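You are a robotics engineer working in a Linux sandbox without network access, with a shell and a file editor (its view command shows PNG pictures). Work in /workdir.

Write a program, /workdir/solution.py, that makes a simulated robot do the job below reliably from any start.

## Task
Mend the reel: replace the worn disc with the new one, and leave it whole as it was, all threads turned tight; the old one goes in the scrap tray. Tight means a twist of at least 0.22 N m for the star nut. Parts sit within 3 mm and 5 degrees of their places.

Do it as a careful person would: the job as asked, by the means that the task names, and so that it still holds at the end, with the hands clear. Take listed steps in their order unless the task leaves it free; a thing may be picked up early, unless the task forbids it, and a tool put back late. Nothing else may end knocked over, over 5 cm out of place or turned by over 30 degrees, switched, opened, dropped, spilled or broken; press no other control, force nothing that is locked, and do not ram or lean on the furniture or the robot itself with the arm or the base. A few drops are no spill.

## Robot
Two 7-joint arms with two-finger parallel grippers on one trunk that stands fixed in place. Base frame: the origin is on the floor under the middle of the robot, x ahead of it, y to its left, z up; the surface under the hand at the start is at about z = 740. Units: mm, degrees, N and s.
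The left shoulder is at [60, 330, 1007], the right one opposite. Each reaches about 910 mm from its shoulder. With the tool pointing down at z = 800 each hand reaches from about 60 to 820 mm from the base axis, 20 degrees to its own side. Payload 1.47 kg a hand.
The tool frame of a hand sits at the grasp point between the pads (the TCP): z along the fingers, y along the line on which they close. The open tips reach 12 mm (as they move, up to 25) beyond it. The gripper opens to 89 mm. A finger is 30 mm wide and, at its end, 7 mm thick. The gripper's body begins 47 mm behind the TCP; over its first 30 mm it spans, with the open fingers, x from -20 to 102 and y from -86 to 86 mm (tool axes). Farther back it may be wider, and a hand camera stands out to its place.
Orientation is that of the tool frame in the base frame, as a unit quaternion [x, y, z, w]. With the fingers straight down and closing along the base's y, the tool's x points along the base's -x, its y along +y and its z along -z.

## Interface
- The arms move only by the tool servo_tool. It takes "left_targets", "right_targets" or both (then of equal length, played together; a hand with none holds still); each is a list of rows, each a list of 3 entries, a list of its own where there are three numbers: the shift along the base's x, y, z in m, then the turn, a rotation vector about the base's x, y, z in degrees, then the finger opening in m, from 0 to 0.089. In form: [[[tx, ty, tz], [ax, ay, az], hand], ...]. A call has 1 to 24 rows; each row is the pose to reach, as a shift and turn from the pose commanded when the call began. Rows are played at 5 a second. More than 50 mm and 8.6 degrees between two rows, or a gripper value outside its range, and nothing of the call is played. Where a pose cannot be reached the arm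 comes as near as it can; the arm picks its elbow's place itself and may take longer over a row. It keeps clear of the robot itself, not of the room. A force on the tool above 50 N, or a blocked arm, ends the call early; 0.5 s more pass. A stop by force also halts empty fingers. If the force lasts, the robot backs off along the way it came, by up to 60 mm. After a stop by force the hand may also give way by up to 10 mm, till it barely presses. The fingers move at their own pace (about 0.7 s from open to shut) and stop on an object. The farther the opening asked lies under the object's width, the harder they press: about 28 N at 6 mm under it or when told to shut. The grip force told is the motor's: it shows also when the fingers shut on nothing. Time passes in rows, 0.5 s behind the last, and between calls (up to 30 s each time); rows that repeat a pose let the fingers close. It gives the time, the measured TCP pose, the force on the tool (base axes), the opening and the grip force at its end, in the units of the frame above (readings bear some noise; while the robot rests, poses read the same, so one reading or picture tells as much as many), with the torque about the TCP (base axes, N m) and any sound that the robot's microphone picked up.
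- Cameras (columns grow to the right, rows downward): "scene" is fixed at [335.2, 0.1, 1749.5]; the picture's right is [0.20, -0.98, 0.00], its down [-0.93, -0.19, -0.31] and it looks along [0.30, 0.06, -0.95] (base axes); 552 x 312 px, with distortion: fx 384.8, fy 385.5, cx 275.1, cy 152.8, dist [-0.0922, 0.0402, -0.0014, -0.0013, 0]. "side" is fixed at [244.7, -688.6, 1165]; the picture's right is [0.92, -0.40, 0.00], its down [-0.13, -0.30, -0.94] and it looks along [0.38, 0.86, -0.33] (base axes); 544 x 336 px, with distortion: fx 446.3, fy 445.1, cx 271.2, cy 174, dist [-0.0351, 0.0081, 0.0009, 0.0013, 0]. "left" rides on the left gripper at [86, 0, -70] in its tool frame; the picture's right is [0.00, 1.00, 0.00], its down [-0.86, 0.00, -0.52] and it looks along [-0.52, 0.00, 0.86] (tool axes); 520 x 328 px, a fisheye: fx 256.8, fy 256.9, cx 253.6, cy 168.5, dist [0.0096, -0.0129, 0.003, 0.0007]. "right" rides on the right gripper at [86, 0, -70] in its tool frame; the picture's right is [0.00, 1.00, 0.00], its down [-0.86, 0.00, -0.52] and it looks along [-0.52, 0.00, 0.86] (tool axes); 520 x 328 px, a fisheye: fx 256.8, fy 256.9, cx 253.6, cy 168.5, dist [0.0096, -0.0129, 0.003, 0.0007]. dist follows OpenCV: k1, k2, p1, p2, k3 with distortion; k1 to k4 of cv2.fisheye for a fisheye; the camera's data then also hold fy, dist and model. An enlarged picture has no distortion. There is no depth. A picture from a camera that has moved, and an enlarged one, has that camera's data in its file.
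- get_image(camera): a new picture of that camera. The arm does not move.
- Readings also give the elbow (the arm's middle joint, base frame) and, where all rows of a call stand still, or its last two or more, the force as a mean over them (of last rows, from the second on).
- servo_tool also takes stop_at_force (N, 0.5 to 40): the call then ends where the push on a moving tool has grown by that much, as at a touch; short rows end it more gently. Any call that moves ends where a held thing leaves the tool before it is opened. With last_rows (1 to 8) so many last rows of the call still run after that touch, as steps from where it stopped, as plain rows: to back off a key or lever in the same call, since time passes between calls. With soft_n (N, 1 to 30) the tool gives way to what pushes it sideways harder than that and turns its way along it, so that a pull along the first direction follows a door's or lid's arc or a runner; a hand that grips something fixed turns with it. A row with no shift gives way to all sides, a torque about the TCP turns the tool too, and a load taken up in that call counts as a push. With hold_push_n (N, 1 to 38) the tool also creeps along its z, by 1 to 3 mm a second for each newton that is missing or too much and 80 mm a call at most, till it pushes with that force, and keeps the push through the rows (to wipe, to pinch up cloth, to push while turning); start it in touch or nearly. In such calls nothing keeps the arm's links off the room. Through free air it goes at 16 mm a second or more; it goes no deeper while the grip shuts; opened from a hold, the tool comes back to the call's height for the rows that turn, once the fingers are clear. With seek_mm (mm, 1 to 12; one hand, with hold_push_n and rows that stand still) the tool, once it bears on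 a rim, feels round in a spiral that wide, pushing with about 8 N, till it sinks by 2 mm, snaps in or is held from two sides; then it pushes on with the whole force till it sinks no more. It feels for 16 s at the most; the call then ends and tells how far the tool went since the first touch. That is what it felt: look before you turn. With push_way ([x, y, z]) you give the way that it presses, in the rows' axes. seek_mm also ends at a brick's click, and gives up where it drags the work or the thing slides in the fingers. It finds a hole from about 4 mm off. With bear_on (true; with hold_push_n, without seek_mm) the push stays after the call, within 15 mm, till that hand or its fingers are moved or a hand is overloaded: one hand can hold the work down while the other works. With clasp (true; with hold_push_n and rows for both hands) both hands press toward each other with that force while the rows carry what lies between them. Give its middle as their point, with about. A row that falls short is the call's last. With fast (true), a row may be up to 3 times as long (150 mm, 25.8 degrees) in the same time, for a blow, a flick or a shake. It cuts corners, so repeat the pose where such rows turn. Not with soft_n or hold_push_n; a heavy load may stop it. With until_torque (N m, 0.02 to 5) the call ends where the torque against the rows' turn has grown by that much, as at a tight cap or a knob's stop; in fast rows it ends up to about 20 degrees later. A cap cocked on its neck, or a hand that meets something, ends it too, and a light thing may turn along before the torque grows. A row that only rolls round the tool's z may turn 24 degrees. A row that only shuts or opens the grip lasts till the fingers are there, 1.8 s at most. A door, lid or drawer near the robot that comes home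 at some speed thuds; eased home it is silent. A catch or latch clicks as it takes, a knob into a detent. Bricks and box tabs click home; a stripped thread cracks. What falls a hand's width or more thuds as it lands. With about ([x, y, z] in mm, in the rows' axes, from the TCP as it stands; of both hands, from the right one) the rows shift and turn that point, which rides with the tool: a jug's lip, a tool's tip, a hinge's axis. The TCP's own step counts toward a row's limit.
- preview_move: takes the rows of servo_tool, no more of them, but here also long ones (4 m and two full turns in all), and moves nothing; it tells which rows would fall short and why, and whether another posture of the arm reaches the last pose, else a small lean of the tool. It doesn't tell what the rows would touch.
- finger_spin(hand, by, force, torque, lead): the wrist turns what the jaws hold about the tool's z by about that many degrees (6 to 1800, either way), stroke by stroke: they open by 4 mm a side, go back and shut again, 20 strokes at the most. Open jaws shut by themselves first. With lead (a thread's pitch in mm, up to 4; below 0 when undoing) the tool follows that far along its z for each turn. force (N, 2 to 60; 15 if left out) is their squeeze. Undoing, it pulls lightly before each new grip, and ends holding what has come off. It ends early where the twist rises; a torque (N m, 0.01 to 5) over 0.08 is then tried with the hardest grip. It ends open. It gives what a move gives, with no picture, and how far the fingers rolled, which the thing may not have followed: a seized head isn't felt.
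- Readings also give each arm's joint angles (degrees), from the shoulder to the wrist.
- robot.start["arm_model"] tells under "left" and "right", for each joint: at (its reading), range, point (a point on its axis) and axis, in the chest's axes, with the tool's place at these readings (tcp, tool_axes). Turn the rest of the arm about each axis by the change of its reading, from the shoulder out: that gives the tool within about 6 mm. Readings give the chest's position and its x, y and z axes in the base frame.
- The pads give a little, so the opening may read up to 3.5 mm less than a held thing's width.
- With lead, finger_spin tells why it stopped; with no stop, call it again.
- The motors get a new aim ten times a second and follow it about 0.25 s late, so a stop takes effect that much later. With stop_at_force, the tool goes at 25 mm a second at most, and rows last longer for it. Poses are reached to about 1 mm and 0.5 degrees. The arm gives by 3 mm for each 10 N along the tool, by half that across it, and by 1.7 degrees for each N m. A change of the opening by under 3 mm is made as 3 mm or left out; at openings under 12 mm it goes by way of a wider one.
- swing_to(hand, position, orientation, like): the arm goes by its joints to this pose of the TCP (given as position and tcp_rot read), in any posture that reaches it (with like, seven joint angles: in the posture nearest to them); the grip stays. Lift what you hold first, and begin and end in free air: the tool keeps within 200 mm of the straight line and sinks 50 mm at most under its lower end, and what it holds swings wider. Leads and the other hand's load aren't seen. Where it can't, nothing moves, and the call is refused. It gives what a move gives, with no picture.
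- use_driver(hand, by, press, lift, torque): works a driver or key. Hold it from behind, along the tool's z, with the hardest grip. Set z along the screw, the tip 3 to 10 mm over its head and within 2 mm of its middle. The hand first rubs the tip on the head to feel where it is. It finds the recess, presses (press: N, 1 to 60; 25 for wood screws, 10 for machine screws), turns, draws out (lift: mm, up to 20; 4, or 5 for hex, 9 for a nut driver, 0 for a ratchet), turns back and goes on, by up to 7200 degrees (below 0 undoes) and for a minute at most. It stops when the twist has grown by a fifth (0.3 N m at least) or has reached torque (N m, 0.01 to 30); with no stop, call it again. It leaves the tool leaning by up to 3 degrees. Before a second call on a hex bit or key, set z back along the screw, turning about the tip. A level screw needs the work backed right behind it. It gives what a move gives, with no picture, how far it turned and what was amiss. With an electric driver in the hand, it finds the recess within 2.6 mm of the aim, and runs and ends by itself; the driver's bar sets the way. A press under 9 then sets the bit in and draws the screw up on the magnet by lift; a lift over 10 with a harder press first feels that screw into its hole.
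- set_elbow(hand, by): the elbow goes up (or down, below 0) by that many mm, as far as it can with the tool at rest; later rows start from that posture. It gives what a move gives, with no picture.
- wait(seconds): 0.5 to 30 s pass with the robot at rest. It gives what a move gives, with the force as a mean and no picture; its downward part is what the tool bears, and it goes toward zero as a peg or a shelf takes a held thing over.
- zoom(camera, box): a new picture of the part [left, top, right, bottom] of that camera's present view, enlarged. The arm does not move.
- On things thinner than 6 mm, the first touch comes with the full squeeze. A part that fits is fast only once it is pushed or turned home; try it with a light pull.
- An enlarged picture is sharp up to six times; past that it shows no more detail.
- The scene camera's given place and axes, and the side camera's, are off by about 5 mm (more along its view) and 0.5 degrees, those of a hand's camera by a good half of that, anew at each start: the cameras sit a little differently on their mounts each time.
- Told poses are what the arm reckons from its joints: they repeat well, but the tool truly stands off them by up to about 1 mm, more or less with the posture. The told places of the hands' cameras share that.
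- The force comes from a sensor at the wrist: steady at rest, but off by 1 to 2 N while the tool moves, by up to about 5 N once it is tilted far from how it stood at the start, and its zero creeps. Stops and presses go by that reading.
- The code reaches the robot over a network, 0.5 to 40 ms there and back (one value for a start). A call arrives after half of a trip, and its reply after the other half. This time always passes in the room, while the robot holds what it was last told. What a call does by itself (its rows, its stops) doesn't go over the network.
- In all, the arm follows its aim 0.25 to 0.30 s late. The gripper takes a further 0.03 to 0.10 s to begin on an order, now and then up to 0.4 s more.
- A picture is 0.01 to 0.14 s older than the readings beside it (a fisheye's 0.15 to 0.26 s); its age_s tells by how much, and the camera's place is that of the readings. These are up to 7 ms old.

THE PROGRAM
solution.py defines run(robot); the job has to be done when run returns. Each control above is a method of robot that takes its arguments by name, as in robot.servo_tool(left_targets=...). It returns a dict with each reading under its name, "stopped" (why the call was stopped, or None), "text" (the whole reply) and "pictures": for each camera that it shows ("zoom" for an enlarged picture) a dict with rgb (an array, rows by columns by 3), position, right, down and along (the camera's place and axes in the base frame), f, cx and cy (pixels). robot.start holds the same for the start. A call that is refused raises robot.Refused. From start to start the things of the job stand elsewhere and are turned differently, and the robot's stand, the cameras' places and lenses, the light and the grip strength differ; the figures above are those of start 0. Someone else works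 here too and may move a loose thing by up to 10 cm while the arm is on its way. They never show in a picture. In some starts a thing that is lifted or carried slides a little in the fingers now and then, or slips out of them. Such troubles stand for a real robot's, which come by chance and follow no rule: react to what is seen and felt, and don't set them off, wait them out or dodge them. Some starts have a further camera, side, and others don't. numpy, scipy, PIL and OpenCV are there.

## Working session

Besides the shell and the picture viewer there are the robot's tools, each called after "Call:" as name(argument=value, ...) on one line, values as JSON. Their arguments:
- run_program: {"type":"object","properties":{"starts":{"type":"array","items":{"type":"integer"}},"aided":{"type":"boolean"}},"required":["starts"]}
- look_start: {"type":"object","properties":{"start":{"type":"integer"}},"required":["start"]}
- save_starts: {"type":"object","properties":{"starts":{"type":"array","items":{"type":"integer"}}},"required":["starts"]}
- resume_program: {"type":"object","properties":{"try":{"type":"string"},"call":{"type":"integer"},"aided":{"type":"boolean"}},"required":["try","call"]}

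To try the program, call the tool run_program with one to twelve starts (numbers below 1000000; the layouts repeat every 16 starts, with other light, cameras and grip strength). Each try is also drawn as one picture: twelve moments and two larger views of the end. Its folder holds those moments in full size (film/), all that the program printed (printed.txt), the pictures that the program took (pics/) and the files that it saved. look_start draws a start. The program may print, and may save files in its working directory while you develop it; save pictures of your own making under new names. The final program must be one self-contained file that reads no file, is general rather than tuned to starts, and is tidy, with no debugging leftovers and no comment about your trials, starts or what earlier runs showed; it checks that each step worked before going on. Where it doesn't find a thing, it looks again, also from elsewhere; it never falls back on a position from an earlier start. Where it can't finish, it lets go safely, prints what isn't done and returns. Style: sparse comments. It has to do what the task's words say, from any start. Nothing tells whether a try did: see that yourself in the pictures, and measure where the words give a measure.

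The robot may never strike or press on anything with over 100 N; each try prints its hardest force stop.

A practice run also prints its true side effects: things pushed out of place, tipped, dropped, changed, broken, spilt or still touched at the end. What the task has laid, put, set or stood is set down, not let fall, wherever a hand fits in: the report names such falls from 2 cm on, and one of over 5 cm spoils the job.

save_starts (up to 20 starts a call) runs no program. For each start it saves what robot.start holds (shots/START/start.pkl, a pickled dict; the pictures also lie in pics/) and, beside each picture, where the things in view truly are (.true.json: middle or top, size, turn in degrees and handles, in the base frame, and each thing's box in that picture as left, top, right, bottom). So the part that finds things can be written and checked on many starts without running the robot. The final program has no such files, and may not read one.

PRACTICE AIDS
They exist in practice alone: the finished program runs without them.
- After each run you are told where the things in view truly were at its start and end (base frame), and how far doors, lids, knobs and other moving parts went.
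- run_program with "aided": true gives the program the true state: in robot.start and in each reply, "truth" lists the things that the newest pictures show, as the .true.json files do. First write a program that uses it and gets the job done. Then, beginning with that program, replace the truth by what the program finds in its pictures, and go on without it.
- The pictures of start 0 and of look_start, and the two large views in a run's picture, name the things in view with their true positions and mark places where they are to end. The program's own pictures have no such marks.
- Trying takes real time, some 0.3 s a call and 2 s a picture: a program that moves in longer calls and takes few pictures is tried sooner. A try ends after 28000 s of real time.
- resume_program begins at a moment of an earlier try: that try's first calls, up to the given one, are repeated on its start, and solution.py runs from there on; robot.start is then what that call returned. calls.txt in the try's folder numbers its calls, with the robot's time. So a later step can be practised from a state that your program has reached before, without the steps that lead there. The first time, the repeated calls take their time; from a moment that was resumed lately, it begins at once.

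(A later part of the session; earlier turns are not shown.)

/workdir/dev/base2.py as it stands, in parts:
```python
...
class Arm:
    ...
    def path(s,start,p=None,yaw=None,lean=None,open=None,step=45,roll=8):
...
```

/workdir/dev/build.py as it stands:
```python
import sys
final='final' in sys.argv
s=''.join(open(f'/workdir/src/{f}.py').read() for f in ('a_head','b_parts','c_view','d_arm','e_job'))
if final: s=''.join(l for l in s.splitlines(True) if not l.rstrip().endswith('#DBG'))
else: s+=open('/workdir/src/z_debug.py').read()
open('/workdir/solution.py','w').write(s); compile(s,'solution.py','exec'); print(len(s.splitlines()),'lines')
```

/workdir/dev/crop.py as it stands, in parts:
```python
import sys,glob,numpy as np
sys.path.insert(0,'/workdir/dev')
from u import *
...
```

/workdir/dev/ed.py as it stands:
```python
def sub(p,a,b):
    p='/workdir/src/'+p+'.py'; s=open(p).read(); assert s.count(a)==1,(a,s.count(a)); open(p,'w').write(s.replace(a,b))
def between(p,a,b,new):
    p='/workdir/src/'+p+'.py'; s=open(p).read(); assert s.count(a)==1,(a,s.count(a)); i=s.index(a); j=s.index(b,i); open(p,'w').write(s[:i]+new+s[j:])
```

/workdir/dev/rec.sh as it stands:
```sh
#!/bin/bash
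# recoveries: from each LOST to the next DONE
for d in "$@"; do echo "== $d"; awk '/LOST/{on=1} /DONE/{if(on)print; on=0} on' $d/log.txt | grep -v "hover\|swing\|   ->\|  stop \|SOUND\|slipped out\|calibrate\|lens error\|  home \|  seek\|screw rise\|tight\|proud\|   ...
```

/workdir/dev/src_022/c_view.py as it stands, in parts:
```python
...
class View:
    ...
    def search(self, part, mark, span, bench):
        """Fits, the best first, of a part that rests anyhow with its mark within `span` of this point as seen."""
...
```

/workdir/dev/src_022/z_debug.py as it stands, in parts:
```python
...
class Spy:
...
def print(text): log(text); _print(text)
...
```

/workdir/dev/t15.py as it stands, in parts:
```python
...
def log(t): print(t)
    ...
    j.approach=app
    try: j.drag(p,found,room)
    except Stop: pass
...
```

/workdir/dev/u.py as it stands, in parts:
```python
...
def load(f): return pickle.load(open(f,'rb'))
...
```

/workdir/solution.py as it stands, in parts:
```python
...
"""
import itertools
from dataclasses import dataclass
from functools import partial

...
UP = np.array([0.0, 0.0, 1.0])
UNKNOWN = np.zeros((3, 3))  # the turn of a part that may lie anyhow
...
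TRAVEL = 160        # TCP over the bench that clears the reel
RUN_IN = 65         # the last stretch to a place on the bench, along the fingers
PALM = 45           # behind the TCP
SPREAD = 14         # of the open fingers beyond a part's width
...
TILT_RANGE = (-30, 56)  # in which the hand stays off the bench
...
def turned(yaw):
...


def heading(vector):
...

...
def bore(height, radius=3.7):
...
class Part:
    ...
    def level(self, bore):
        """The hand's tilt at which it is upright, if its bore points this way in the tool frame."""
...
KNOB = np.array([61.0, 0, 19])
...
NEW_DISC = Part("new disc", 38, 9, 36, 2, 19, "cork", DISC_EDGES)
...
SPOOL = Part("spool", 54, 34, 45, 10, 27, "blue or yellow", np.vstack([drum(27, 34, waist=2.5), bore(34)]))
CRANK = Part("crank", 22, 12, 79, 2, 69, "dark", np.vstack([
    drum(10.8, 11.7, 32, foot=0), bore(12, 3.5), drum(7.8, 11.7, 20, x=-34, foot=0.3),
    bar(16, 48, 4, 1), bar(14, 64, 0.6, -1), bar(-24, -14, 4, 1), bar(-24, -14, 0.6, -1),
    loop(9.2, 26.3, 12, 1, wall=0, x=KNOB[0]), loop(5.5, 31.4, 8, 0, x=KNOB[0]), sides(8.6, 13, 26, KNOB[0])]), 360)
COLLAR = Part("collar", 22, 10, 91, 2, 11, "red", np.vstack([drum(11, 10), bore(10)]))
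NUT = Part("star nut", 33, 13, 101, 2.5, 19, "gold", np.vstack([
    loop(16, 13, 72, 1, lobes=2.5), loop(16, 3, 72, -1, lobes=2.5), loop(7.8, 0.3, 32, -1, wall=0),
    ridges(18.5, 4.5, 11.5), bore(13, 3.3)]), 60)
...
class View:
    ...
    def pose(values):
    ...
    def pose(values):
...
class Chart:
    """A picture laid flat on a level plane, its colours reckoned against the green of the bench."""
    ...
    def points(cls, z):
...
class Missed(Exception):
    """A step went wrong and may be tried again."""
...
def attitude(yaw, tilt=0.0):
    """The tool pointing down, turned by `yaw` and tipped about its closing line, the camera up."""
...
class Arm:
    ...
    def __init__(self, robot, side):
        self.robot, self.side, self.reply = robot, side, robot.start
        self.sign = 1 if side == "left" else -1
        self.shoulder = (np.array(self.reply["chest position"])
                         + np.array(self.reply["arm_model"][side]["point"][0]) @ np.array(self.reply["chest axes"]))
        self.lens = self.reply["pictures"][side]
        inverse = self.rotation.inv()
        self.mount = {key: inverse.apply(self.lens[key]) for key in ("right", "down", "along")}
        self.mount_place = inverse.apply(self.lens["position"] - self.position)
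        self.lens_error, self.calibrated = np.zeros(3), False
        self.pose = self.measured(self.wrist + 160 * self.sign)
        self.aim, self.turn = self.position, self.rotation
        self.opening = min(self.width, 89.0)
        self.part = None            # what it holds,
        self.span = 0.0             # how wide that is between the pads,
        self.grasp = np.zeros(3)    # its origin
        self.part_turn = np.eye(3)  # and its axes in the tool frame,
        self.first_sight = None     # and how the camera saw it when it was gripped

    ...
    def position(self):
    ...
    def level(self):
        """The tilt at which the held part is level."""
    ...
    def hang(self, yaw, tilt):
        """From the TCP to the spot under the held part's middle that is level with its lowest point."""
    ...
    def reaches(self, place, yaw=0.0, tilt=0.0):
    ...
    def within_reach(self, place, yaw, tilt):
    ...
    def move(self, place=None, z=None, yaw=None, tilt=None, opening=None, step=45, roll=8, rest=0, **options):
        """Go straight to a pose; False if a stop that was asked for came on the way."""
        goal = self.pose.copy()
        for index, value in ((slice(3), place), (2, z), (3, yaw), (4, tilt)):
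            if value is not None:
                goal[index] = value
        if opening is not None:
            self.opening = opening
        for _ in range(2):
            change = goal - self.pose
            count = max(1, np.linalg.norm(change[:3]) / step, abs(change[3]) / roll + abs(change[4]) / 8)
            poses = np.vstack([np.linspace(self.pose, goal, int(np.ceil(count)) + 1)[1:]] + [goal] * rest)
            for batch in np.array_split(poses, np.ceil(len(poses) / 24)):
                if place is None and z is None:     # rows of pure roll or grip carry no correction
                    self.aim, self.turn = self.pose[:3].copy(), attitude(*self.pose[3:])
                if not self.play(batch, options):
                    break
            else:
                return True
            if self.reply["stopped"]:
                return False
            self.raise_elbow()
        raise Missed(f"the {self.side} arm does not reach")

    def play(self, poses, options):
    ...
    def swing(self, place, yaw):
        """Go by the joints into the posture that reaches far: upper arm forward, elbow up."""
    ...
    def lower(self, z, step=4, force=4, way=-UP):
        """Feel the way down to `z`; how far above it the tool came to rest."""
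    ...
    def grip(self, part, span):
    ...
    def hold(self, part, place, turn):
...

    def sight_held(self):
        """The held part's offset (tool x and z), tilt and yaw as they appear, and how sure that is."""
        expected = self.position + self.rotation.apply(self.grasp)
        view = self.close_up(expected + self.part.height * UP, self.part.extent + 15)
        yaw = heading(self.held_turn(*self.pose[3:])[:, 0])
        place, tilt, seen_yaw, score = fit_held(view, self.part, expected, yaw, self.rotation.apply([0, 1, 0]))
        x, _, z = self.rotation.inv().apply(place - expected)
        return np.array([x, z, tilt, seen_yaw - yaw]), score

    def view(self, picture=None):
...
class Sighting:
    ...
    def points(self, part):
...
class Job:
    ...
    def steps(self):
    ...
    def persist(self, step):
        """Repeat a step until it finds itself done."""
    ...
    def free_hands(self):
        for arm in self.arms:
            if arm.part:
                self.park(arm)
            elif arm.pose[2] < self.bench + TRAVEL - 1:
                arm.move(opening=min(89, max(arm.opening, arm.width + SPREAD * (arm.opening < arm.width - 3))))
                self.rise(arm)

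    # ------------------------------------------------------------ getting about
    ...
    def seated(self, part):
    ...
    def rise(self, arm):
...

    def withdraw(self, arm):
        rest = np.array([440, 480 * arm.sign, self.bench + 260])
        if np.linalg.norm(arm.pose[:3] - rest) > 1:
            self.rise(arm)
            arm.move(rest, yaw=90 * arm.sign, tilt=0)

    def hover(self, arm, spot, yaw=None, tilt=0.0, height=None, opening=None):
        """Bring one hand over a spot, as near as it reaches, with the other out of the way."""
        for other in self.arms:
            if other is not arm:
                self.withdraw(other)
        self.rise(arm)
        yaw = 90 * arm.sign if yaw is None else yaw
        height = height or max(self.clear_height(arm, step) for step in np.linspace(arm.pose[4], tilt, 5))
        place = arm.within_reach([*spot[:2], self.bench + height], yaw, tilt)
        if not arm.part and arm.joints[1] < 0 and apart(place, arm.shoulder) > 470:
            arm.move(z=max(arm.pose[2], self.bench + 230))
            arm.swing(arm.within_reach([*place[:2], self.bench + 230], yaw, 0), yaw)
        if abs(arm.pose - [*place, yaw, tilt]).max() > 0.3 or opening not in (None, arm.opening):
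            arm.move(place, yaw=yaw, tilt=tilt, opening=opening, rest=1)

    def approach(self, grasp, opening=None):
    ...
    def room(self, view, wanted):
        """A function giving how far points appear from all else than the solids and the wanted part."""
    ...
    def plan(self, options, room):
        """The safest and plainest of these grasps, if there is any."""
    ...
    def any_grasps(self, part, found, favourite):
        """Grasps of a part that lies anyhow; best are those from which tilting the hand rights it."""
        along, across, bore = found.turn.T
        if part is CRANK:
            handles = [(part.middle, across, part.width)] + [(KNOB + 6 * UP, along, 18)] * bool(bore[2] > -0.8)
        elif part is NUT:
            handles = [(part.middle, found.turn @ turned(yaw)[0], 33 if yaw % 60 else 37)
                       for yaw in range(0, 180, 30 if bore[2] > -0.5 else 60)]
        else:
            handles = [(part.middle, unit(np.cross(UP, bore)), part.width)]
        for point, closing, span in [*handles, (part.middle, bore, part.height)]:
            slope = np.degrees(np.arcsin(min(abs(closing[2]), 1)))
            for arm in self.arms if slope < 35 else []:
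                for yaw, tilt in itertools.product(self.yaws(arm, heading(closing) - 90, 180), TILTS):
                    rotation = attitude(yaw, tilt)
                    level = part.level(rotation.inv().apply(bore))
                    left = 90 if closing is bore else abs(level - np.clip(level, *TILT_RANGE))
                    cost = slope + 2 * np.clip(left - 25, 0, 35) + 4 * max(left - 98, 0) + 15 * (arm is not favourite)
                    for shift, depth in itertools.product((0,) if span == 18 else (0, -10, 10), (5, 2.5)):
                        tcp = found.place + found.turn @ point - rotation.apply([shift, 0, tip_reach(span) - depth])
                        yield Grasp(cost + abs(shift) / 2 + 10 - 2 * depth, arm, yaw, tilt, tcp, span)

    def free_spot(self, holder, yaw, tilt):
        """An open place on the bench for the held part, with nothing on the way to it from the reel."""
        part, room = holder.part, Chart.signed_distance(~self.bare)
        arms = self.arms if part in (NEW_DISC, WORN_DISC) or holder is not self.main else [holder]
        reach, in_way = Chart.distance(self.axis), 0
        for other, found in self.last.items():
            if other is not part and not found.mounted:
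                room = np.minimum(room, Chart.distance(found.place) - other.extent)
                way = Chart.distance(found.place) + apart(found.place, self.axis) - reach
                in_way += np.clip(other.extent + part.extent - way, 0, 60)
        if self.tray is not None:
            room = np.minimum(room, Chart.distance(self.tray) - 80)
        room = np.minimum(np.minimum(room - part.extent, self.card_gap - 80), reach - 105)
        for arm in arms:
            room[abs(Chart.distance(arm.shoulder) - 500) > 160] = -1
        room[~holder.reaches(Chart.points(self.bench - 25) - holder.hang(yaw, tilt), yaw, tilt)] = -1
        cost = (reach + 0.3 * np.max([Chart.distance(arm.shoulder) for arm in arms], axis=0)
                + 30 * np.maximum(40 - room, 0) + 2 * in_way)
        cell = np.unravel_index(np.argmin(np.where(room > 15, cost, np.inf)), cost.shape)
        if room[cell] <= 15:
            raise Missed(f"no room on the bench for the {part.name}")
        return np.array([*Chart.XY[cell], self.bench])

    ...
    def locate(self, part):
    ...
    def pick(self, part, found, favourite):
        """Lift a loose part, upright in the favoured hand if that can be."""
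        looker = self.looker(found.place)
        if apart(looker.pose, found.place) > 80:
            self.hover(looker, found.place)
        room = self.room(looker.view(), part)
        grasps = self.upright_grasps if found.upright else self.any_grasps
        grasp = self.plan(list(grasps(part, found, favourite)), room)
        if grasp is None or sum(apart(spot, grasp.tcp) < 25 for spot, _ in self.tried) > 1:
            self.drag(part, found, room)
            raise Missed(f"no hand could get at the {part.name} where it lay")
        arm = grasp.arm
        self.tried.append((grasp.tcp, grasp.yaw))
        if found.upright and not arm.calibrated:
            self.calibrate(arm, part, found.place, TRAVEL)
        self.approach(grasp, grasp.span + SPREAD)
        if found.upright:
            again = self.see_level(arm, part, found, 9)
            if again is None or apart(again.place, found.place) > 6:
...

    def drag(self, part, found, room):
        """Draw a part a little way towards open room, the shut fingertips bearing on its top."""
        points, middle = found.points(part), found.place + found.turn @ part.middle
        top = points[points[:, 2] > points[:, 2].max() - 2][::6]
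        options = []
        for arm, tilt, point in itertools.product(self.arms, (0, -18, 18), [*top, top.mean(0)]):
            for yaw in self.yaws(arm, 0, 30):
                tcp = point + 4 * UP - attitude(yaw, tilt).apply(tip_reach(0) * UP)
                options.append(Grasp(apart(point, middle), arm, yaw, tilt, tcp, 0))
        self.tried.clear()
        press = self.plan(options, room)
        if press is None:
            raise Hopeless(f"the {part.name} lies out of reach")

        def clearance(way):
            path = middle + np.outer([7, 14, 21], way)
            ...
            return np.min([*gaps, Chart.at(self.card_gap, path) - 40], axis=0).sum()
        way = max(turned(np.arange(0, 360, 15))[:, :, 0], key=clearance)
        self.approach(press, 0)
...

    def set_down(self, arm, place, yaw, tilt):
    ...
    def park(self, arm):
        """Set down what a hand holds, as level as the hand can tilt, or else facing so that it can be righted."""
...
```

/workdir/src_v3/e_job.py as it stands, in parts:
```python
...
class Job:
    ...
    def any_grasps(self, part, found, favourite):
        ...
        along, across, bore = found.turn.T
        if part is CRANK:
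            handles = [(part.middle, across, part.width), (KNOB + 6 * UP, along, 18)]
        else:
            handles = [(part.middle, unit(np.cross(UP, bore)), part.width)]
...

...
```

View /workdir/v.png

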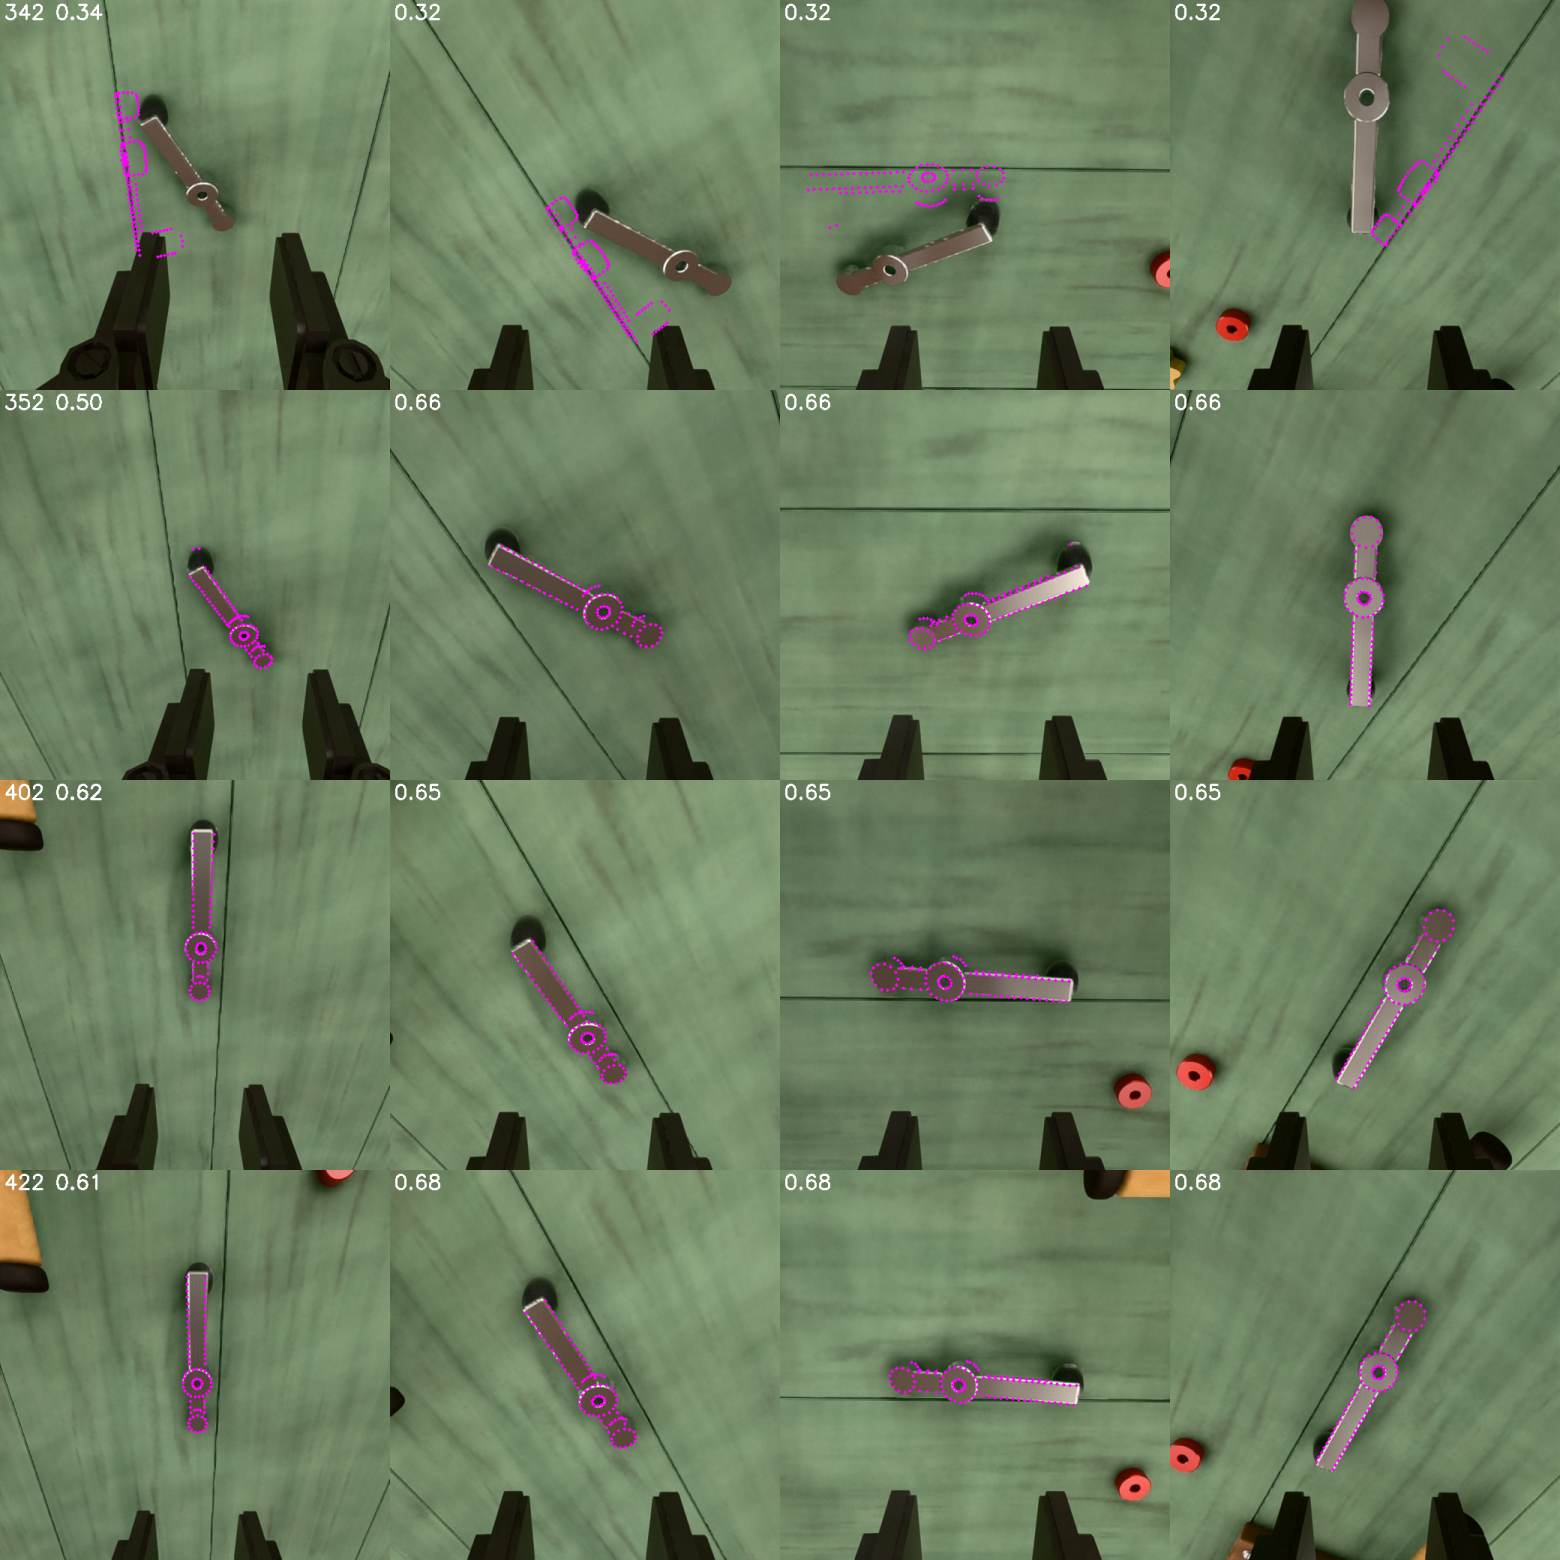

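```bash
cd /workdir; cat > /tmp/e.py <<'EOF'
import sys; sys.path.insert(0,'/workdir/dev')
from ed import *
sub('e_job','''        grasps = self.upright_grasps if found.upright else self.any_grasps
''','''        if part is CRANK and found.turn[2, 2] < -0.8:
            self.drag(part, found, room, heading(found.turn[:, 1]) + np.array([0, 180]))
            raise Missed("the crank lay upside down, and had to be rolled onto its side")
        grasps = self.upright_grasps if found.upright else self.any_grasps
''')
sub('e_job','''            self.drag(part, found, room)
''','''            self.drag(part, found, room, np.arange(0, 360, 15))
''')
sub('e_job','''    def drag(self, part, found, room):
        """Draw a part a little way towards open room, the shut fingertips bearing on its top."""''','''    def drag(self, part, found, room, headings):
        """Draw a part a little way along the most open of these headings, the shut fingertips bearing on its top."""''')
sub('e_job','''turned(np.arange(0, 360, 15))[:, :, 0], key=clearance)''','''turned(headings)[:, :, 0], key=clearance)''')
sub('e_job','''            handles = [(part.middle, across, part.width)] + [(KNOB + 6 * UP, along, 18)] * bool(bore[2] > -0.8)
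''','''            handles = [(part.middle, across, part.width), (KNOB + 6 * UP, along, 18)]
''')
EOF
python3 /tmp/e.py; sed -i 's/j.drag(p,found,room)/j.drag(p,found,room,np.arange(0,360,15))/' dev/t15.py
cat > dev/invert.py <<'EOF'


def _turn_over(job):
    """Practice only: the righting moves, aimed at the wrong face."""
    found = job.locate(CRANK)
    if found.turn[2, 2] < -0.8: return True
    level, Part.level = Part.level, lambda self, bore: level(self, -bore)
    try:
        options = [g for g in job.any_grasps(CRANK, found, job.main) if g.span == 18 and g.arm is job.main and (g.tilt < -20 or not found.upright)]
        job.hover(job.main, found.place)
        g = job.plan(options, job.room(job.main.view(), CRANK)); arm = g.arm
        job.approach(g, g.span + SPREAD); arm.lower(g.tcp[2], way=g.way); arm.grip(CRANK, g.span); arm.hold(CRANK, found.place, found.turn); job.rise(arm)
        tilt = np.clip(arm.level, *TILT_RANGE)
        yaw = 90 if tilt > 0 else arm.pose[3]
        job.set_down(arm, job.free_spot(arm, yaw, tilt), yaw, tilt)
    finally:
        Part.level = level
    return False
def run(robot):
    global TRIES
    job = Job(Spy(robot))
    for name, step in list(job.steps())[:4]: job.persist(step)
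    for _ in range(2):
        TRIES = 6
        ok = job.persist(partial(_turn_over, job)); TRIES = 18
        job.free_hands()
        log(f"    LOST (turned over: {ok})")
        log(f"DONE {job.persist(partial(job.strip, CRANK))}")
EOF
python3 dev/build.py && cat dev/invert.py >> solution.py
```

```text
1540 lines
```

Call:
run_program(starts=[60,61,62,63], aided=true)

```text
start 60: the program ran to its end; ended at 830 s after 409 calls; force stops 0; side effects: none; picture: runs/024_start60/film.png
truly, at the start (base frame, mm): new disc middle [499.0, 50.0, 744.0], turned 4.0 degrees; reel spool middle [590.0, 50.0, 802.0], turned -90.0 degrees; reel crank middle [590.0, 36.0, 835.0], turned -90.0 degrees; spring collar middle [590.0, 50.0, 836.0], turned -90.0 degrees; star nut middle [590.0, 50.0, 847.0], turned -90.0 degrees; worn disc middle [590.0, 50.0, 780.0], turned -90.0 degrees; scrap tray top [589.0, -188.0, 744.0], turned 143.0 degrees; scrap tray middle [589.0, -188.0, 752.0], turned 143.0 degrees
truly, at the end (base frame, mm): new disc middle [499.0, 50.0, 744.0], turned 4.0 degrees; reel spool middle [590.0, 50.0, 802.0], turned -90.0 degrees; reel crank middle [359.0, 10.0, 751.0], turned -167.0 degrees; spring collar middle [535.0, 184.0, 745.0], turned -91.0 degrees; star nut middle [477.0, 142.0, 746.0], turned 90.0 degrees; worn disc middle [590.0, 50.0, 780.0], turned -90.0 degrees; scrap tray top [589.0, -188.0, 744.0], turned 143.0 degrees; scrap tray middle [589.0, -188.0, 752.0], turned 143.0 degrees
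Trying again: the crank slipped out of the fingers
Trying again: the left arm does not reach
Trying again: the left arm does not reach
Trying again: the left arm does not reach
Trying again: the left arm does not reach
Trying again: the left arm does not reach
Trying again: the left arm does not reach
Trying again: the left arm does not reach
Trying again: the left arm does not reach
Trying again: the left arm does not reach
Trying again: the left arm does not reach
Trying again: the left arm does not reach
Trying again: the left arm does not reach
Trying again: the left arm does not reach
Trying again: the left arm does not reach
Trying again: the left arm does not reach
Trying again: the left arm does not reach
Trying again: the left arm does not reach
Trying again: the left arm does not reach
Trying again: the left arm does not reach
Trying again: the left arm does not reach
Trying again: the left arm does not reach
Trying again: the left arm does not reach

start 61: the program ran to its end; ended at 1071 s after 458 calls; force stops 0; side effects: none; picture: runs/024_start61/film.png
truly, at the start (base frame, mm): new disc middle [486.0, 29.0, 744.0], turned 119.0 degrees; reel spool middle [590.0, 150.0, 802.0], turned -90.0 degrees; reel crank middle [590.0, 136.0, 835.0], turned -90.0 degrees; spring collar middle [590.0, 150.0, 836.0], turned -90.0 degrees; star nut middle [590.0, 150.0, 847.0], turned -90.0 degrees; scrap tray top [533.0, -116.0, 744.0], turned -170.0 degrees; scrap tray middle [533.0, -116.0, 752.0], turned -170.0 degrees
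truly, at the end (base frame, mm): new disc middle [486.0, 29.0, 744.0], turned 119.0 degrees; reel spool middle [590.0, 150.0, 802.0], turned -90.0 degrees; reel crank middle [587.0, 401.0, 756.0], turned -174.0 degrees; spring collar middle [492.0, 256.0, 745.0], turned -88.0 degrees; star nut middle [454.0, 197.0, 746.0], turned -150.0 degrees; scrap tray top [533.0, -116.0, 744.0], turned -170.0 degrees; leaflet middle [891.0, 104.0, 873.0], turned -78.0 degrees
Trying again: the fingers met something beside the crank

start 62: the program ran to its end; ended at 1048 s after 456 calls; force stops 0; side effects: none; picture: runs/024_start62/film.png
truly, at the start (base frame, mm): new disc middle [631.0, 30.0, 744.0], turned 103.0 degrees; reel spool middle [640.0, 200.0, 802.0], turned -90.0 degrees; reel crank middle [640.0, 186.0, 835.0], turned -90.0 degrees; spring collar middle [640.0, 200.0, 836.0], turned -90.0 degrees; star nut middle [640.0, 200.0, 847.0], turned -90.0 degrees; worn disc middle [640.0, 200.0, 780.0], turned -90.0 degrees; scrap tray top [583.0, -89.0, 744.0], turned -114.0 degrees; scrap tray middle [583.0, -89.0, 752.0], turned -114.0 degrees
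truly, at the end (base frame, mm): new disc middle [631.0, 30.0, 744.0], turned 103.0 degrees; reel spool middle [640.0, 200.0, 802.0], turned -154.0 degrees; reel crank middle [476.0, 101.0, 756.0], turned -176.0 degrees; spring collar middle [529.0, 292.0, 745.0], turned -90.0 degrees; star nut middle [499.0, 229.0, 746.0], turned -150.0 degrees; worn disc middle [640.0, 200.0, 780.0], turned -106.0 degrees; scrap tray top [583.0, -89.0, 744.0], turned -114.0 degrees; scrap tray middle [583.0, -89.0, 752.0], turned -114.0 degrees; leaflet middle [893.0, 158.0, 873.0], turned -84.0 degrees

start 63: the program ran to its end; ended at 1199 s after 510 calls; force stops 0; side effects: none; picture: runs/024_start63/film.png
truly, at the start (base frame, mm): new disc middle [607.0, -1.0, 744.0], turned 146.0 degrees; reel spool middle [640.0, 150.0, 802.0], turned -90.0 degrees; reel crank middle [640.0, 136.0, 835.0], turned -90.0 degrees; spring collar middle [640.0, 150.0, 836.0], turned -90.0 degrees; star nut middle [640.0, 150.0, 847.0], turned -90.0 degrees; scrap tray top [560.0, -145.0, 744.0], turned -57.0 degrees; scrap tray middle [560.0, -145.0, 752.0], turned -57.0 degrees
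truly, at the end (base frame, mm): new disc middle [607.0, -1.0, 744.0], turned 146.0 degrees; reel spool middle [640.0, 150.0, 802.0], turned -90.0 degrees; reel crank middle [541.0, 325.0, 756.0], turned -175.0 degrees; spring collar middle [498.0, 121.0, 745.0], turned -90.0 degrees; star nut middle [502.0, 194.0, 746.0], turned -30.0 degrees; scrap tray top [560.0, -145.0, 744.0], turned -57.0 degrees; scrap tray middle [560.0, -145.0, 752.0], turned -57.0 degrees
Trying again: the crank slipped out of the fingers
Trying again: the crank slipped out of the fingers
Trying again: the crank slipped out of the fingers
Trying again: the fingers met something beside the crank
```

```bash
cd /workdir; f() { awk '/DONE take off the crank|set down crank/{on=1} on' $1/log.txt | grep -v "hover\|swing\|   ->\|SOUND\|anyhow?\|level?" | sed -E 's/ c[0-9]+ p[0-9]+//; s/ +/ /g; s/\[ /[/g' | cut -c1-140; }; f runs/024_start62 | head -42; echo; grep -B12 -A6 -m1 "does not reach" runs/024_start60/log.txt | sed -E 's/ +/ /g; s/\[ /[/g' | cut -c1-230
```

```text
 161.1 set down crank at [492. 98. 738.7] yaw 90 tilt 0 level 0 gap -0.2
 166.5 plan cost 108.0 (108.0) left yaw 180 tilt -23 span 18 tcp [500.7 36.3 782.2]
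 176.4 grip crank [500.6 35.9 782.4] w 17.9 f 27.7 F [-0.8 0.1 0.3]
 191.7 set down crank at [492. 98. 738.7] yaw 90 tilt 56 level 157 gap 1.1
 214.3 all round crank [491.9 95.5 748.4] bore [-2.5 100. 1.9] yaw -179 score 0.54 T[478, 111] z738 y-179 t90
 238.3 plan cost 14.5 (14.5) left yaw 91 tilt -8 span 18 tcp [430.4 116.2 766.3]
 245.9 grip crank [430.3 115.6 766.7] w 17.9 f 27.9 F [-1.4 -0.7 1.7]
 258.3 set down crank at [492. 98. 738.7] yaw 90 tilt 56 level 83 gap 1.5
 280.0 all round crank [499.5 71.7 748.6] bore [-19.2 98.1 0.2] yaw -169 score 0.52 T[483, 84] z738 y-169 t90
 304.4 plan cost 12.7 (12.7) left yaw 101 tilt -8 span 18 tcp [435.4 81.8 766.2]
 312.2 grip crank [436. 81.2 766.7] w 17.9 f 26.7 F [-0.4 -0.5 1. ]
 324.8 set down crank at [492. 98. 738.7] yaw 90 tilt 56 level 82 gap 1.3
 347.6 all round crank [498. 69.8 746.7] bore [-18.3 97.8 10.4] yaw -170 score 0.57 T[482, 82] z738 y-170 t90
 373.7 plan cost 25.0 (25.0) left yaw 100 tilt -13 span 18 tcp [434.4 78.4 768.3]
 381.4 grip crank [434.5 78.7 768.3] w 17.9 f 27.6 F [-0.3 -0.4 -0.6]
 394.2 set down crank at [492. 98. 738.7] yaw 90 tilt 56 level 83 gap 1.3
 417.0 all round crank [498.5 73.1 748.3] bore [-16.3 98.1 10.8] yaw -171 score 0.58 T[483, 86] z738 y-171 t90
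 440.8 plan cost 26.4 (26.4) left yaw 99 tilt -13 span 18 tcp [435.1 83. 769.1]
 448.6 grip crank [435.2 83.1 769.4] w 17.9 f 27.9 F [-0.4 -0.4 -0.5]
 461.4 set down crank at [492. 98. 738.7] yaw 90 tilt 56 level 83 gap 1.3
 484.3 all round crank [495. 74.8 747.8] bore [-12.5 98.5 11.9] yaw -173 score 0.59 T[479, 88] z738 y-173 t90
 509.7 plan cost 26.6 (26.6) left yaw 97 tilt -18 span 18 tcp [432.3 85.3 768.6]
 517.5 grip crank [432.1 85.5 768.9] w 17.9 f 28.0 F [-0.7 0.1 -0.6]
 530.6 set down crank at [492. 98. 738.7] yaw 90 tilt 56 level 79 gap 1.2
 534.5 LOST (turned over: False)
 552.6 all round crank [498.8 70.4 748.4] bore [-16.2 98.6 3.6] yaw -171 score 0.56 T[483, 83] z738 y-171 t90
 552.6 plan cost 17.0 (17.0) left yaw 279 tilt -8 span 18 tcp [434.2 88.1 766.2]
 576.6 grip crank [434.4 88.2 766.7] w 17.9 f 27.8 F [-1.1 -1.2 0.3]
 594.8 set down crank at [492. 98. 738.7] yaw 90 tilt 56 level 80 gap 0.1
 614.5 all round crank [494.2 102.3 737.6] bore [2.2 2.4 99.9] yaw -6 score 0.69 T[509, 101] z739 y-6 t1
 614.5 DONE True
 638.6 plan cost 105.2 (105.2) left yaw 83 tilt -23 span 18 tcp [554.2 87. 782.2]
 646.8 grip crank [554. 87.2 782.2] w 17.9 f 27.7 F [0.3 -0.2 -1.4]
 659.7 set down crank at [492. 98. 738.7] yaw 90 tilt 56 level 157 gap 2.5
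 680.4 all round crank [492. 96.1 748. ] bore [2. 100. 0.5] yaw -1 score 0.55 T[507, 111] z738 y-1 t90
 703.2 plan cost 17.6 (17.6) left yaw 89 tilt -8 span 18 tcp [553.4 116.7 768.4]
 710.5 grip crank [553.8 116.6 768.2] w 17.9 f 27.4 F [-0.1 -0.3 -0.9]
 723.2 set down crank at [492. 98. 738.7] yaw 90 tilt 56 level 82 gap 0.9
 743.6 all round crank [487.3 77.3 747.7] bore [17.6 98.4 0.5] yaw -10 score 0.55 T[504, 90] z738 y-10 t90
 765.5 plan cost 17.7 (17.7) left yaw 80 tilt -8 span 18 tcp [551.2 88.1 768.3]
 773.1 grip crank [550.9 88.1 769.1] w 17.9 f 27.7 F [-0.6 -1. -0.7]
 786.0 set down crank at [492. 98. 738.7] yaw 90 tilt 56 level 82 gap 1.3

 720.7 c306 p64 hover left [385.3 -8.1 899. 90. 0. ] j [123.1 32.9 -85.7 120.8 37.7 62.7 -71.5]
 720.7 c307 p65 plan cost 48.0 (21.0) left yaw 301 tilt 0 span 18 tcp [450.3 2.5 766.2]
 727.5 c309 p65 hover left [450.3 2.5 899. 301.5 0. ] j [107.6 67.4 -96.2 108.7 66.5 88.2 119.4]
 733.6 c312 p65 grip crank [450.3 2.1 765.9] w 18.1 f 27.9 F [-0.2 0. 0.1]
 745.3 c315 p65 hover left [309. 95.4 886.9 90. 56. ] j [108.4 -46.3 -102.6 144.8 -152.2 -24.5 64.8]
 752.4 c318 p65 set down crank at [370. 16. 739.] yaw 90 tilt 56 level 87 gap 0.7
 758.8 c322 p65 short [-19.9 26.5 0.1 -0.1 18.3] [173.6 -15.8 -133.1 114.4 -175.9 -43.2 125.5] ['w 5 (row 5: joint 1, 5 at its end (1 is at the shoulder); short by 4.0 mm and 2.0 degrees)']
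 758.8 c322 p65 elbow [178.1 305. 1278.9] [173.6 -15.8 -133.1 114.4 -175.9 -43.2 125.5] [350.1 42.5 899.1]
 759.6 c323 p65 -> [178.1 305. 1278.9] [173.6 -15.8 -133.1 114.3 -175.9 -43.2 125.5] [350.2 42.5 899.1]
 761.2 c324 p65 short [-19.8 26.5 0.1 -0.1 18.3] [173.6 -15.8 -133.1 114.3 -175.9 -43.2 125.5] [' 1 (row 1: joint 1, 5 at its end (1 is at the shoulder); short by 11.0 mm and 6.0 degrees)']
 761.2 c324 p65 elbow [178.1 305. 1278.9] [173.6 -15.8 -133.1 114.3 -175.9 -43.2 125.5] [350.2 42.5 899.1]
 762.0 c325 p65 -> [178.1 305. 1278.9] [173.6 -15.8 -133.1 114.3 -175.9 -43.2 125.5] [350.2 42.5 899.1]
 762.0 c325 p65 Trying again: the left arm does not reach
 762.9 c326 p65 short [-19.8 26.2 1.3 -0.1 17.9] [174.4 -15.8 -133.6 113.9 -176.4 -43.8 126.1] [' 1 (row 1: joint 1, 5 at its end (1 is at the shoulder); short by 12.0 mm and 6.0 degrees)']
 762.9 c326 p65 elbow [177.9 303. 1279. ] [174.4 -15.8 -133.6 113.9 -176.4 -43.8 126.1] [350.2 42.2 900.3]
 763.7 c327 p65 -> [177.9 303. 1279. ] [174.5 -15.9 -133.7 113.8 -176.5 -43.8 126.3] [350. 42.4 900.1]
 764.5 c328 p65 short [-20. 27.4 1.1 0. 17.7] [174.2 -15.7 -133.6 114. -176.3 -43.8 126. ] [' 1 (row 1: joint 1, 5 at its end (1 is at the shoulder); short by 12.0 mm and 6.0 degrees)']
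 764.5 c328 p65 elbow [177.1 304.2 1279. ] [174.2 -15.7 -133.6 114. -176.3 -43.8 126. ] [350. 43.4 900.1]
 765.4 c329 p65 -> [178. 304.1 1279. ] [174.3 -15.7 -133.6 114. -176.3 -43.8 126. ] [350. 43.4 900.1]
```

```bash
cd /workdir; grep -h "turned over" runs/024*/log.txt; cat > /tmp/e.py <<'EOF'
import sys; sys.path.insert(0,'/workdir/dev')
from ed import *
sub('a_head','''import itertools
from dataclasses''','''import itertools
from contextlib import suppress
from dataclasses''')
sub('d_arm','''        self.opening = min(self.width, 89.0)
''','''        self.opening = min(self.width, 89.0)
        self.cramped = False        # a move fell short in its present posture
''')
sub('d_arm','''        raise Missed(f"the {self.side} arm does not reach")
''','''        self.cramped = True
        raise Missed(f"the {self.side} arm does not reach")
''')
sub('e_job','''        for arm in self.arms:
            if arm.part:
                self.park(arm)
''','''        for arm in self.arms:
            if arm.cramped:
                self.unwind(arm)
            if arm.part:
                self.park(arm)
''')
between('e_job',"    def withdraw(self, arm):","    def hover(",'''    def rest(self, arm):
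        return np.array([440, 480 * arm.sign, self.bench + 260])

    def withdraw(self, arm):
        if np.linalg.norm(arm.pose[:3] - self.rest(arm)) > 1:
            self.rise(arm)
            arm.move(self.rest(arm), yaw=90 * arm.sign, tilt=0)

    def unwind(self, arm):
        """Rise as far as a cramped arm can, and swing it into an easy posture."""
        self.ease(arm)
        with suppress(Missed):
            arm.move(z=max(arm.pose[2], self.bench + SWING), step=15)
        arm.cramped = False
        if arm.position[2] > self.bench + TRAVEL + 20:
            arm.swing(self.rest(arm), 90 * arm.sign)

''')
sub('e_job','''                arm.move(opening=min(89, max(arm.opening, arm.width + SPREAD * (arm.opening < arm.width - 3))))
                self.rise(arm)
''','''                arm.let_go()
                self.rise(arm)
''')
sub('e_job','''        self.ease(arm)
''','''        if not arm.part:
            arm.let_go()
''')
sub('e_job','''            arm.move(z=max(arm.pose[2], self.bench + 230))
            arm.swing(arm.within_reach([*place[:2], self.bench + 230], yaw, 0), yaw)''','''            arm.move(z=max(arm.pose[2], self.bench + SWING))
            arm.swing(arm.within_reach([*place[:2], self.bench + SWING], yaw, 0), yaw)''')
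sub('a_head','''RUN_IN = 65 ''','''SWING = 230         # and from which an arm changes its posture
RUN_IN = 65 ''')
sub('d_arm','''    def sight_held(self):''','''    def let_go(self):
        """Open the fingers if they still press on something."""
        if self.opening < self.width - 3:
            self.move(opening=min(89, self.width + SPREAD))

    def sight_held(self):''')
sub('e_job','''        room[~holder.reaches(Chart.points(self.bench - 25) - holder.hang(yaw, tilt), yaw, tilt)] = -1
''','''        tcp = Chart.points(self.bench - 25) - holder.hang(yaw, tilt)
        wrist = tcp - 310 * attitude(yaw, tilt).apply(UP)
        room[~holder.reaches(tcp, yaw, tilt) | (np.linalg.norm((wrist - holder.shoulder)[..., :2], axis=-1) < 350)] = -1
''')
EOF
python3 /tmp/e.py; python3 - <<'EOF'
import pickle
s=pickle.load(open('/workdir/shots/0/start.pkl','rb'))
am={k:{'point':[[float(x) for x in s['arm_model'][k]['point'][0]]]} for k in ('left','right')}
open('/workdir/dev/res107.py','w').write(f'''

class Resumed:
    def __init__(self, robot):
        self._r = robot; self.start = dict(robot.wait(seconds=0.5))
        self.start["pictures"] = {{s: robot.get_image(camera=s)["pictures"][s] for s in ("left", "right")}}
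        self.start["arm_model"] = {am}
    def __getattr__(self, name): return getattr(self._r, name)
def run(robot):
    job = Job(Spy(Resumed(robot)))
    job.axis, job.bench, job.crank_yaw = np.array([689.4, 150.5]), 739.64, -90.5
    job.tray, job.tray_yaw = np.array([612., -79]), -61
    job.main.lens_error, job.main.calibrated = np.array([0, -1.2, -1.4]), True
    here = job.main.position
    for spot in ((480, 280), (560, 60)):
        job.hover(job.main, spot, 60, height=330); chart = Chart(job.main.view(), job.bench + 5); job.bare = job.bare | chart.bare
    job.card_gap = 860 - Chart.XY[..., 0]
    for part in (NEW_DISC, SPOOL): job.last[part] = job.seated(part)
    for part in (NUT, COLLAR):
        name = "spring collar" if part is COLLAR else part.name
        t = [t for t in Spy.seen if t["name"] == name][0]
        job.last[part] = Sighting(np.array([*t["centre"][:2], job.bench]), turned(t["yaw"]))
    job.last[CRANK] = Sighting(here, UNKNOWN); job.fallen.add(CRANK)
    log("    LOST (resumed)")
    log(f"DONE {{job.persist(partial(job.mount, CRANK))}}")
''')
EOF
python3 dev/build.py && cat dev/res107.py >> solution.py
```

```text
 530.8 c241 p42     LOST (turned over: False)
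 771.8 c337 p65     LOST (turned over: False)
 514.6 c236 p42     LOST (turned over: False)
 950.6 c409 p85     LOST (turned over: False)
 534.5 c243 p42     LOST (turned over: False)
 970.4 c421 p85     LOST (turned over: False)
 506.4 c233 p42     LOST (turned over: False)
1090.7 c467 p103     LOST (turned over: False)
1565 lines
```

Call:
resume_program(try="022_start107", call=296, aided=true)

```text
start 107: the program ran to its end; ended at 835 s after 140 calls; force stops 0; side effects: none; picture: runs/025_start107/film.png
truly, at the start (base frame, mm): new disc middle [770.0, -57.0, 744.0], turned -179.0 degrees; reel spool middle [690.0, 150.0, 802.0], turned -90.0 degrees; reel crank middle [690.0, 136.0, 835.0], turned -90.0 degrees; spring collar middle [690.0, 150.0, 836.0], turned -90.0 degrees; star nut middle [690.0, 150.0, 847.0], turned -90.0 degrees; worn disc middle [690.0, 150.0, 780.0], turned -90.0 degrees; scrap tray top [612.0, -79.0, 744.0], turned -61.0 degrees; scrap tray middle [612.0, -79.0, 752.0], turned -61.0 degrees
truly, at the end (base frame, mm): new disc middle [690.0, 150.0, 780.0], turned -175.0 degrees; reel spool middle [690.0, 150.0, 802.0], turned -95.0 degrees; reel crank middle [690.0, 136.0, 835.0], turned -91.0 degrees; spring collar middle [583.0, 248.0, 745.0], turned -90.0 degrees; star nut middle [549.0, 184.0, 746.0], turned -30.0 degrees; worn disc middle [609.0, -82.0, 748.0], turned -89.0 degrees; scrap tray top [612.0, -79.0, 744.0], turned -61.0 degrees; scrap tray middle [612.0, -79.0, 752.0], turned -61.0 degrees; leaflet middle [987.0, 25.0, 873.0], turned -80.0 degrees
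Trying again: the crank lay upside down, and had to be rolled onto its side
Trying again: the crank lay upside down, and had to be rolled onto its side
```

```bash
cd /workdir; dev/rec.sh runs/025_start107
```

```text
== runs/025_start107
 526.6 LOST (resumed)
 529.3 anyhow? crank [616. 382. 751.6] -> [588.5 419.2 763.4] bore [22. -15.2 -96.3] score 0.52 T[597, 406] z720 y-62 t168
 542.3 all round crank [588.4 420.6 760.8] bore [14.8 -15.6 -97.7] yaw -63 score 0.63 T[597, 406] z720 y-62 t168
 542.3 plan cost 55.2 (55.2) left yaw 90 tilt 0 span 0 tcp [619.1 373.3 800.6]
 572.9 drag crank at [619.1 373.3 800.6] way [-0.9 -0.5 -0. ] -> [599.2 362.9 793.8]
 572.9 Trying again: the crank lay upside down, and had to be rolled onto its side
 575.7 anyhow? crank [610. 394. 751.6] -> [634. 447.9 773.8] bore [-89.3 5.3 -44.6] score 0.36 T[598, 406] z720 y-61 t168
 588.7 all round crank [589.4 420.6 761.5] bore [10.3 -14.7 -98.4] yaw -61 score 0.61 T[598, 406] z720 y-61 t168
 588.7 plan cost 64.4 (52.4) left yaw 90 tilt 0 span 0 tcp [619.9 376.7 798.9]
 617.8 drag crank at [619.9 376.7 798.9] way [-0.9 -0.5 -0. ] -> [600.6 366. 795.8]
 617.8 Trying again: the crank lay upside down, and had to be rolled onto its side
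 620.5 anyhow? crank [600. 354. 751.6] -> [563.5 406.4 750.2] bore [93.6 34.2 7.6] score 0.52 T[583, 397] z738 y-69 t90
 633.6 all round crank [563.9 405.2 751.5] bore [93.4 34.3 10. ] yaw -70 score 0.55 T[583, 397] z738 y-69 t90
 633.6 plan cost 13.0 (13.0) left yaw 200 tilt 0 span 18 tcp [608.5 356.7 771. ]
 656.3 grip crank [609. 356.5 770.5] w 17.9 f 28.1 F [-0.2 -0.3 0.7]
 670.2 set down crank at [476. 80. 739.6] yaw 90 tilt 56 level 84 gap 2.3
 678.3 anyhow? crank [412. 82. 751.6] -> [475.3 84.5 741.9] bore [-8.3 -6. 99.5] score 0.60 T[461, 82] z739 y-174 t1
 691.4 all round crank [474.4 84. 740.9] bore [-1.7 1.8 100. ] yaw -174 score 0.70 T[461, 82] z739 y-174 t1
 691.4 plan cost 26.8 (26.8) right yaw -174 tilt 0 span 22 tcp [465.4 83.2 766.6]
 735.1 level? crank [474.3 84.1 739.6] -> [475.6 83.6 739.6] yaw -174.1 score 0.59 T[461, 82] z739 y-174 t1
 741.0 grip crank [465.1 83.5 765.9] w 22.1 f 27.6 F [0.3 0.4 -0.5]
 751.0 set down crank at [466. 86. 739.6] yaw -174 tilt 0 level 0 gap -0.7
 761.4 level? crank [466. 86. 739.6] -> [466. 87.1 739.6] yaw -172.9 score 0.62 T[453, 85] z739 y-173 t1
 761.4 plan cost 3.2 (3.2) left yaw 187 tilt 0 span 22 tcp [466. 87.1 766.6]
 766.2 level? crank [466. 87.1 739.6] -> [465.2 86.5 739.6] yaw -173.3 score 0.63 T[453, 85] z739 y-173 t1
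 771.9 grip crank [465.7 87.3 766.5] w 22.1 f 27.8 F [-0.4 -0.1 1. ]
 771.9 held crank [465.8 87.4 739.5] x 2.8 z -4.3 tilt 1.8 yaw 1.0 score 0.57 T[453, 85] z739 y-172 t1
 777.5 held crank [689.2 151. 858.3] x 1.9 z -3.4 tilt 3.8 yaw 2.5 score 0.58 T[690, 138] z856 y-87 t3
 794.4 mounted? crank +3.8 yaw -86.9 score 0.49 T[691, 136] z815 y-87 t4
 800.9 grip crank [689.2 150.4 845. ] w 22.1 f 28.0 F [-0.4 -0.2 1.1]
 805.5 mounted? crank +4.3 yaw -90.9 score 0.49 T[690, 136] z815 y-90 t4
 812.0 grip crank [689.5 150.7 850.2] w 22.1 f 28.0 F [-0.1 0.5 0.9]
 835.3 mounted? crank +3.5 yaw -91.5 score 0.44 T[690, 136] z815 y-91 t4
 835.3 DONE True
```

```bash
cd /workdir; python3 - <<'EOF'
import re,glob,collections,numpy as np
seat={'new disc':776,'worn disc':776,'spool':785,'crank':815,'collar':831,'star nut':841}
d=collections.defaultdict(list); o=[]
for f in glob.glob('runs/02[0-5]*/log.txt')+glob.glob('runs/019*/log.txt'):
    for l in open(f):
        m=re.search(r'mounted\? (.+?) \+(-?[\d.]+) yaw (-?[\d.]+) score ([\d.]+) T\[(\d+), (-?\d+)\] z(\d+) y(-?\d+)',l)
        if not m: continue
        n,h,y,s,X,Y,z,Yw=m.groups(); h,s,z=float(h),float(s),int(z)
        if abs(z-seat[n])<=1: d[n].append((h,s,(float(y)-int(Yw)+180)%360-180))
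        elif z>seat[n]: o.append((n,h,s,z-seat[n]))
        elif s>0.3: o.append(('OFF',n,h,s,z))
for n,v in d.items():
    v=np.array(v); print(n,len(v),'rise',np.percentile(v[:,0],[0,10,50,90,100]).round(1),'score',np.percentile(v[:,1],[0,10,50]).round(2), 'yaw err',np.percentile(v[:,2],[0,50,100]).round(1) if n=='crank' else '')
print(o)
EOF
grep -h "bench 7" runs/02[0134]*/log.txt | sed -E 's/.*crank (.*) tray.*/\1/' | sort | tr '\n' ';'
```

```text
star nut 31 rise [-2.  -1.7 -0.2  1.3  2.3] score [0.64 0.74 0.78] yaw err 
collar 58 rise [-1.7 -0.2  0.6  1.5  2.5] score [0.61 0.65 0.7 ] yaw err 
crank 64 rise [-0.5  1.1  2.3  3.8  4.5] score [0.41 0.43 0.48] yaw err [-0.9  0.   0.9]
spool 59 rise [-1.7 -0.4  0.5  1.5  2.6] score [0.48 0.53 0.6 ] yaw err 
worn disc 35 rise [-4.2 -1.6  0.5  2.2  3.8] score [0.39 0.5  0.58] yaw err 
new disc 26 rise [-1.2 -0.3  0.6  1.9  3. ] score [0.41 0.44 0.5 ] yaw err 
[]
-89.3 score 0.31;-89.6 score 0.26;-89.8 score 0.28;-89.8 score 0.28;-89.8 score 0.29;-89.8 score 0.30;-89.9 score 0.30;-90.0 score 0.27;-90.0 score 0.28;-90.1 score 0.27;-90.1 score 0.27;-90.1 score 0.29;-90.1 score 0.29;-90.2 score 0.26;-90.3 score 0.28;-90.5 score 0.28;-90.5 score 0.29;-90.6 score 0.31;-91.1 score 0.28;
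```

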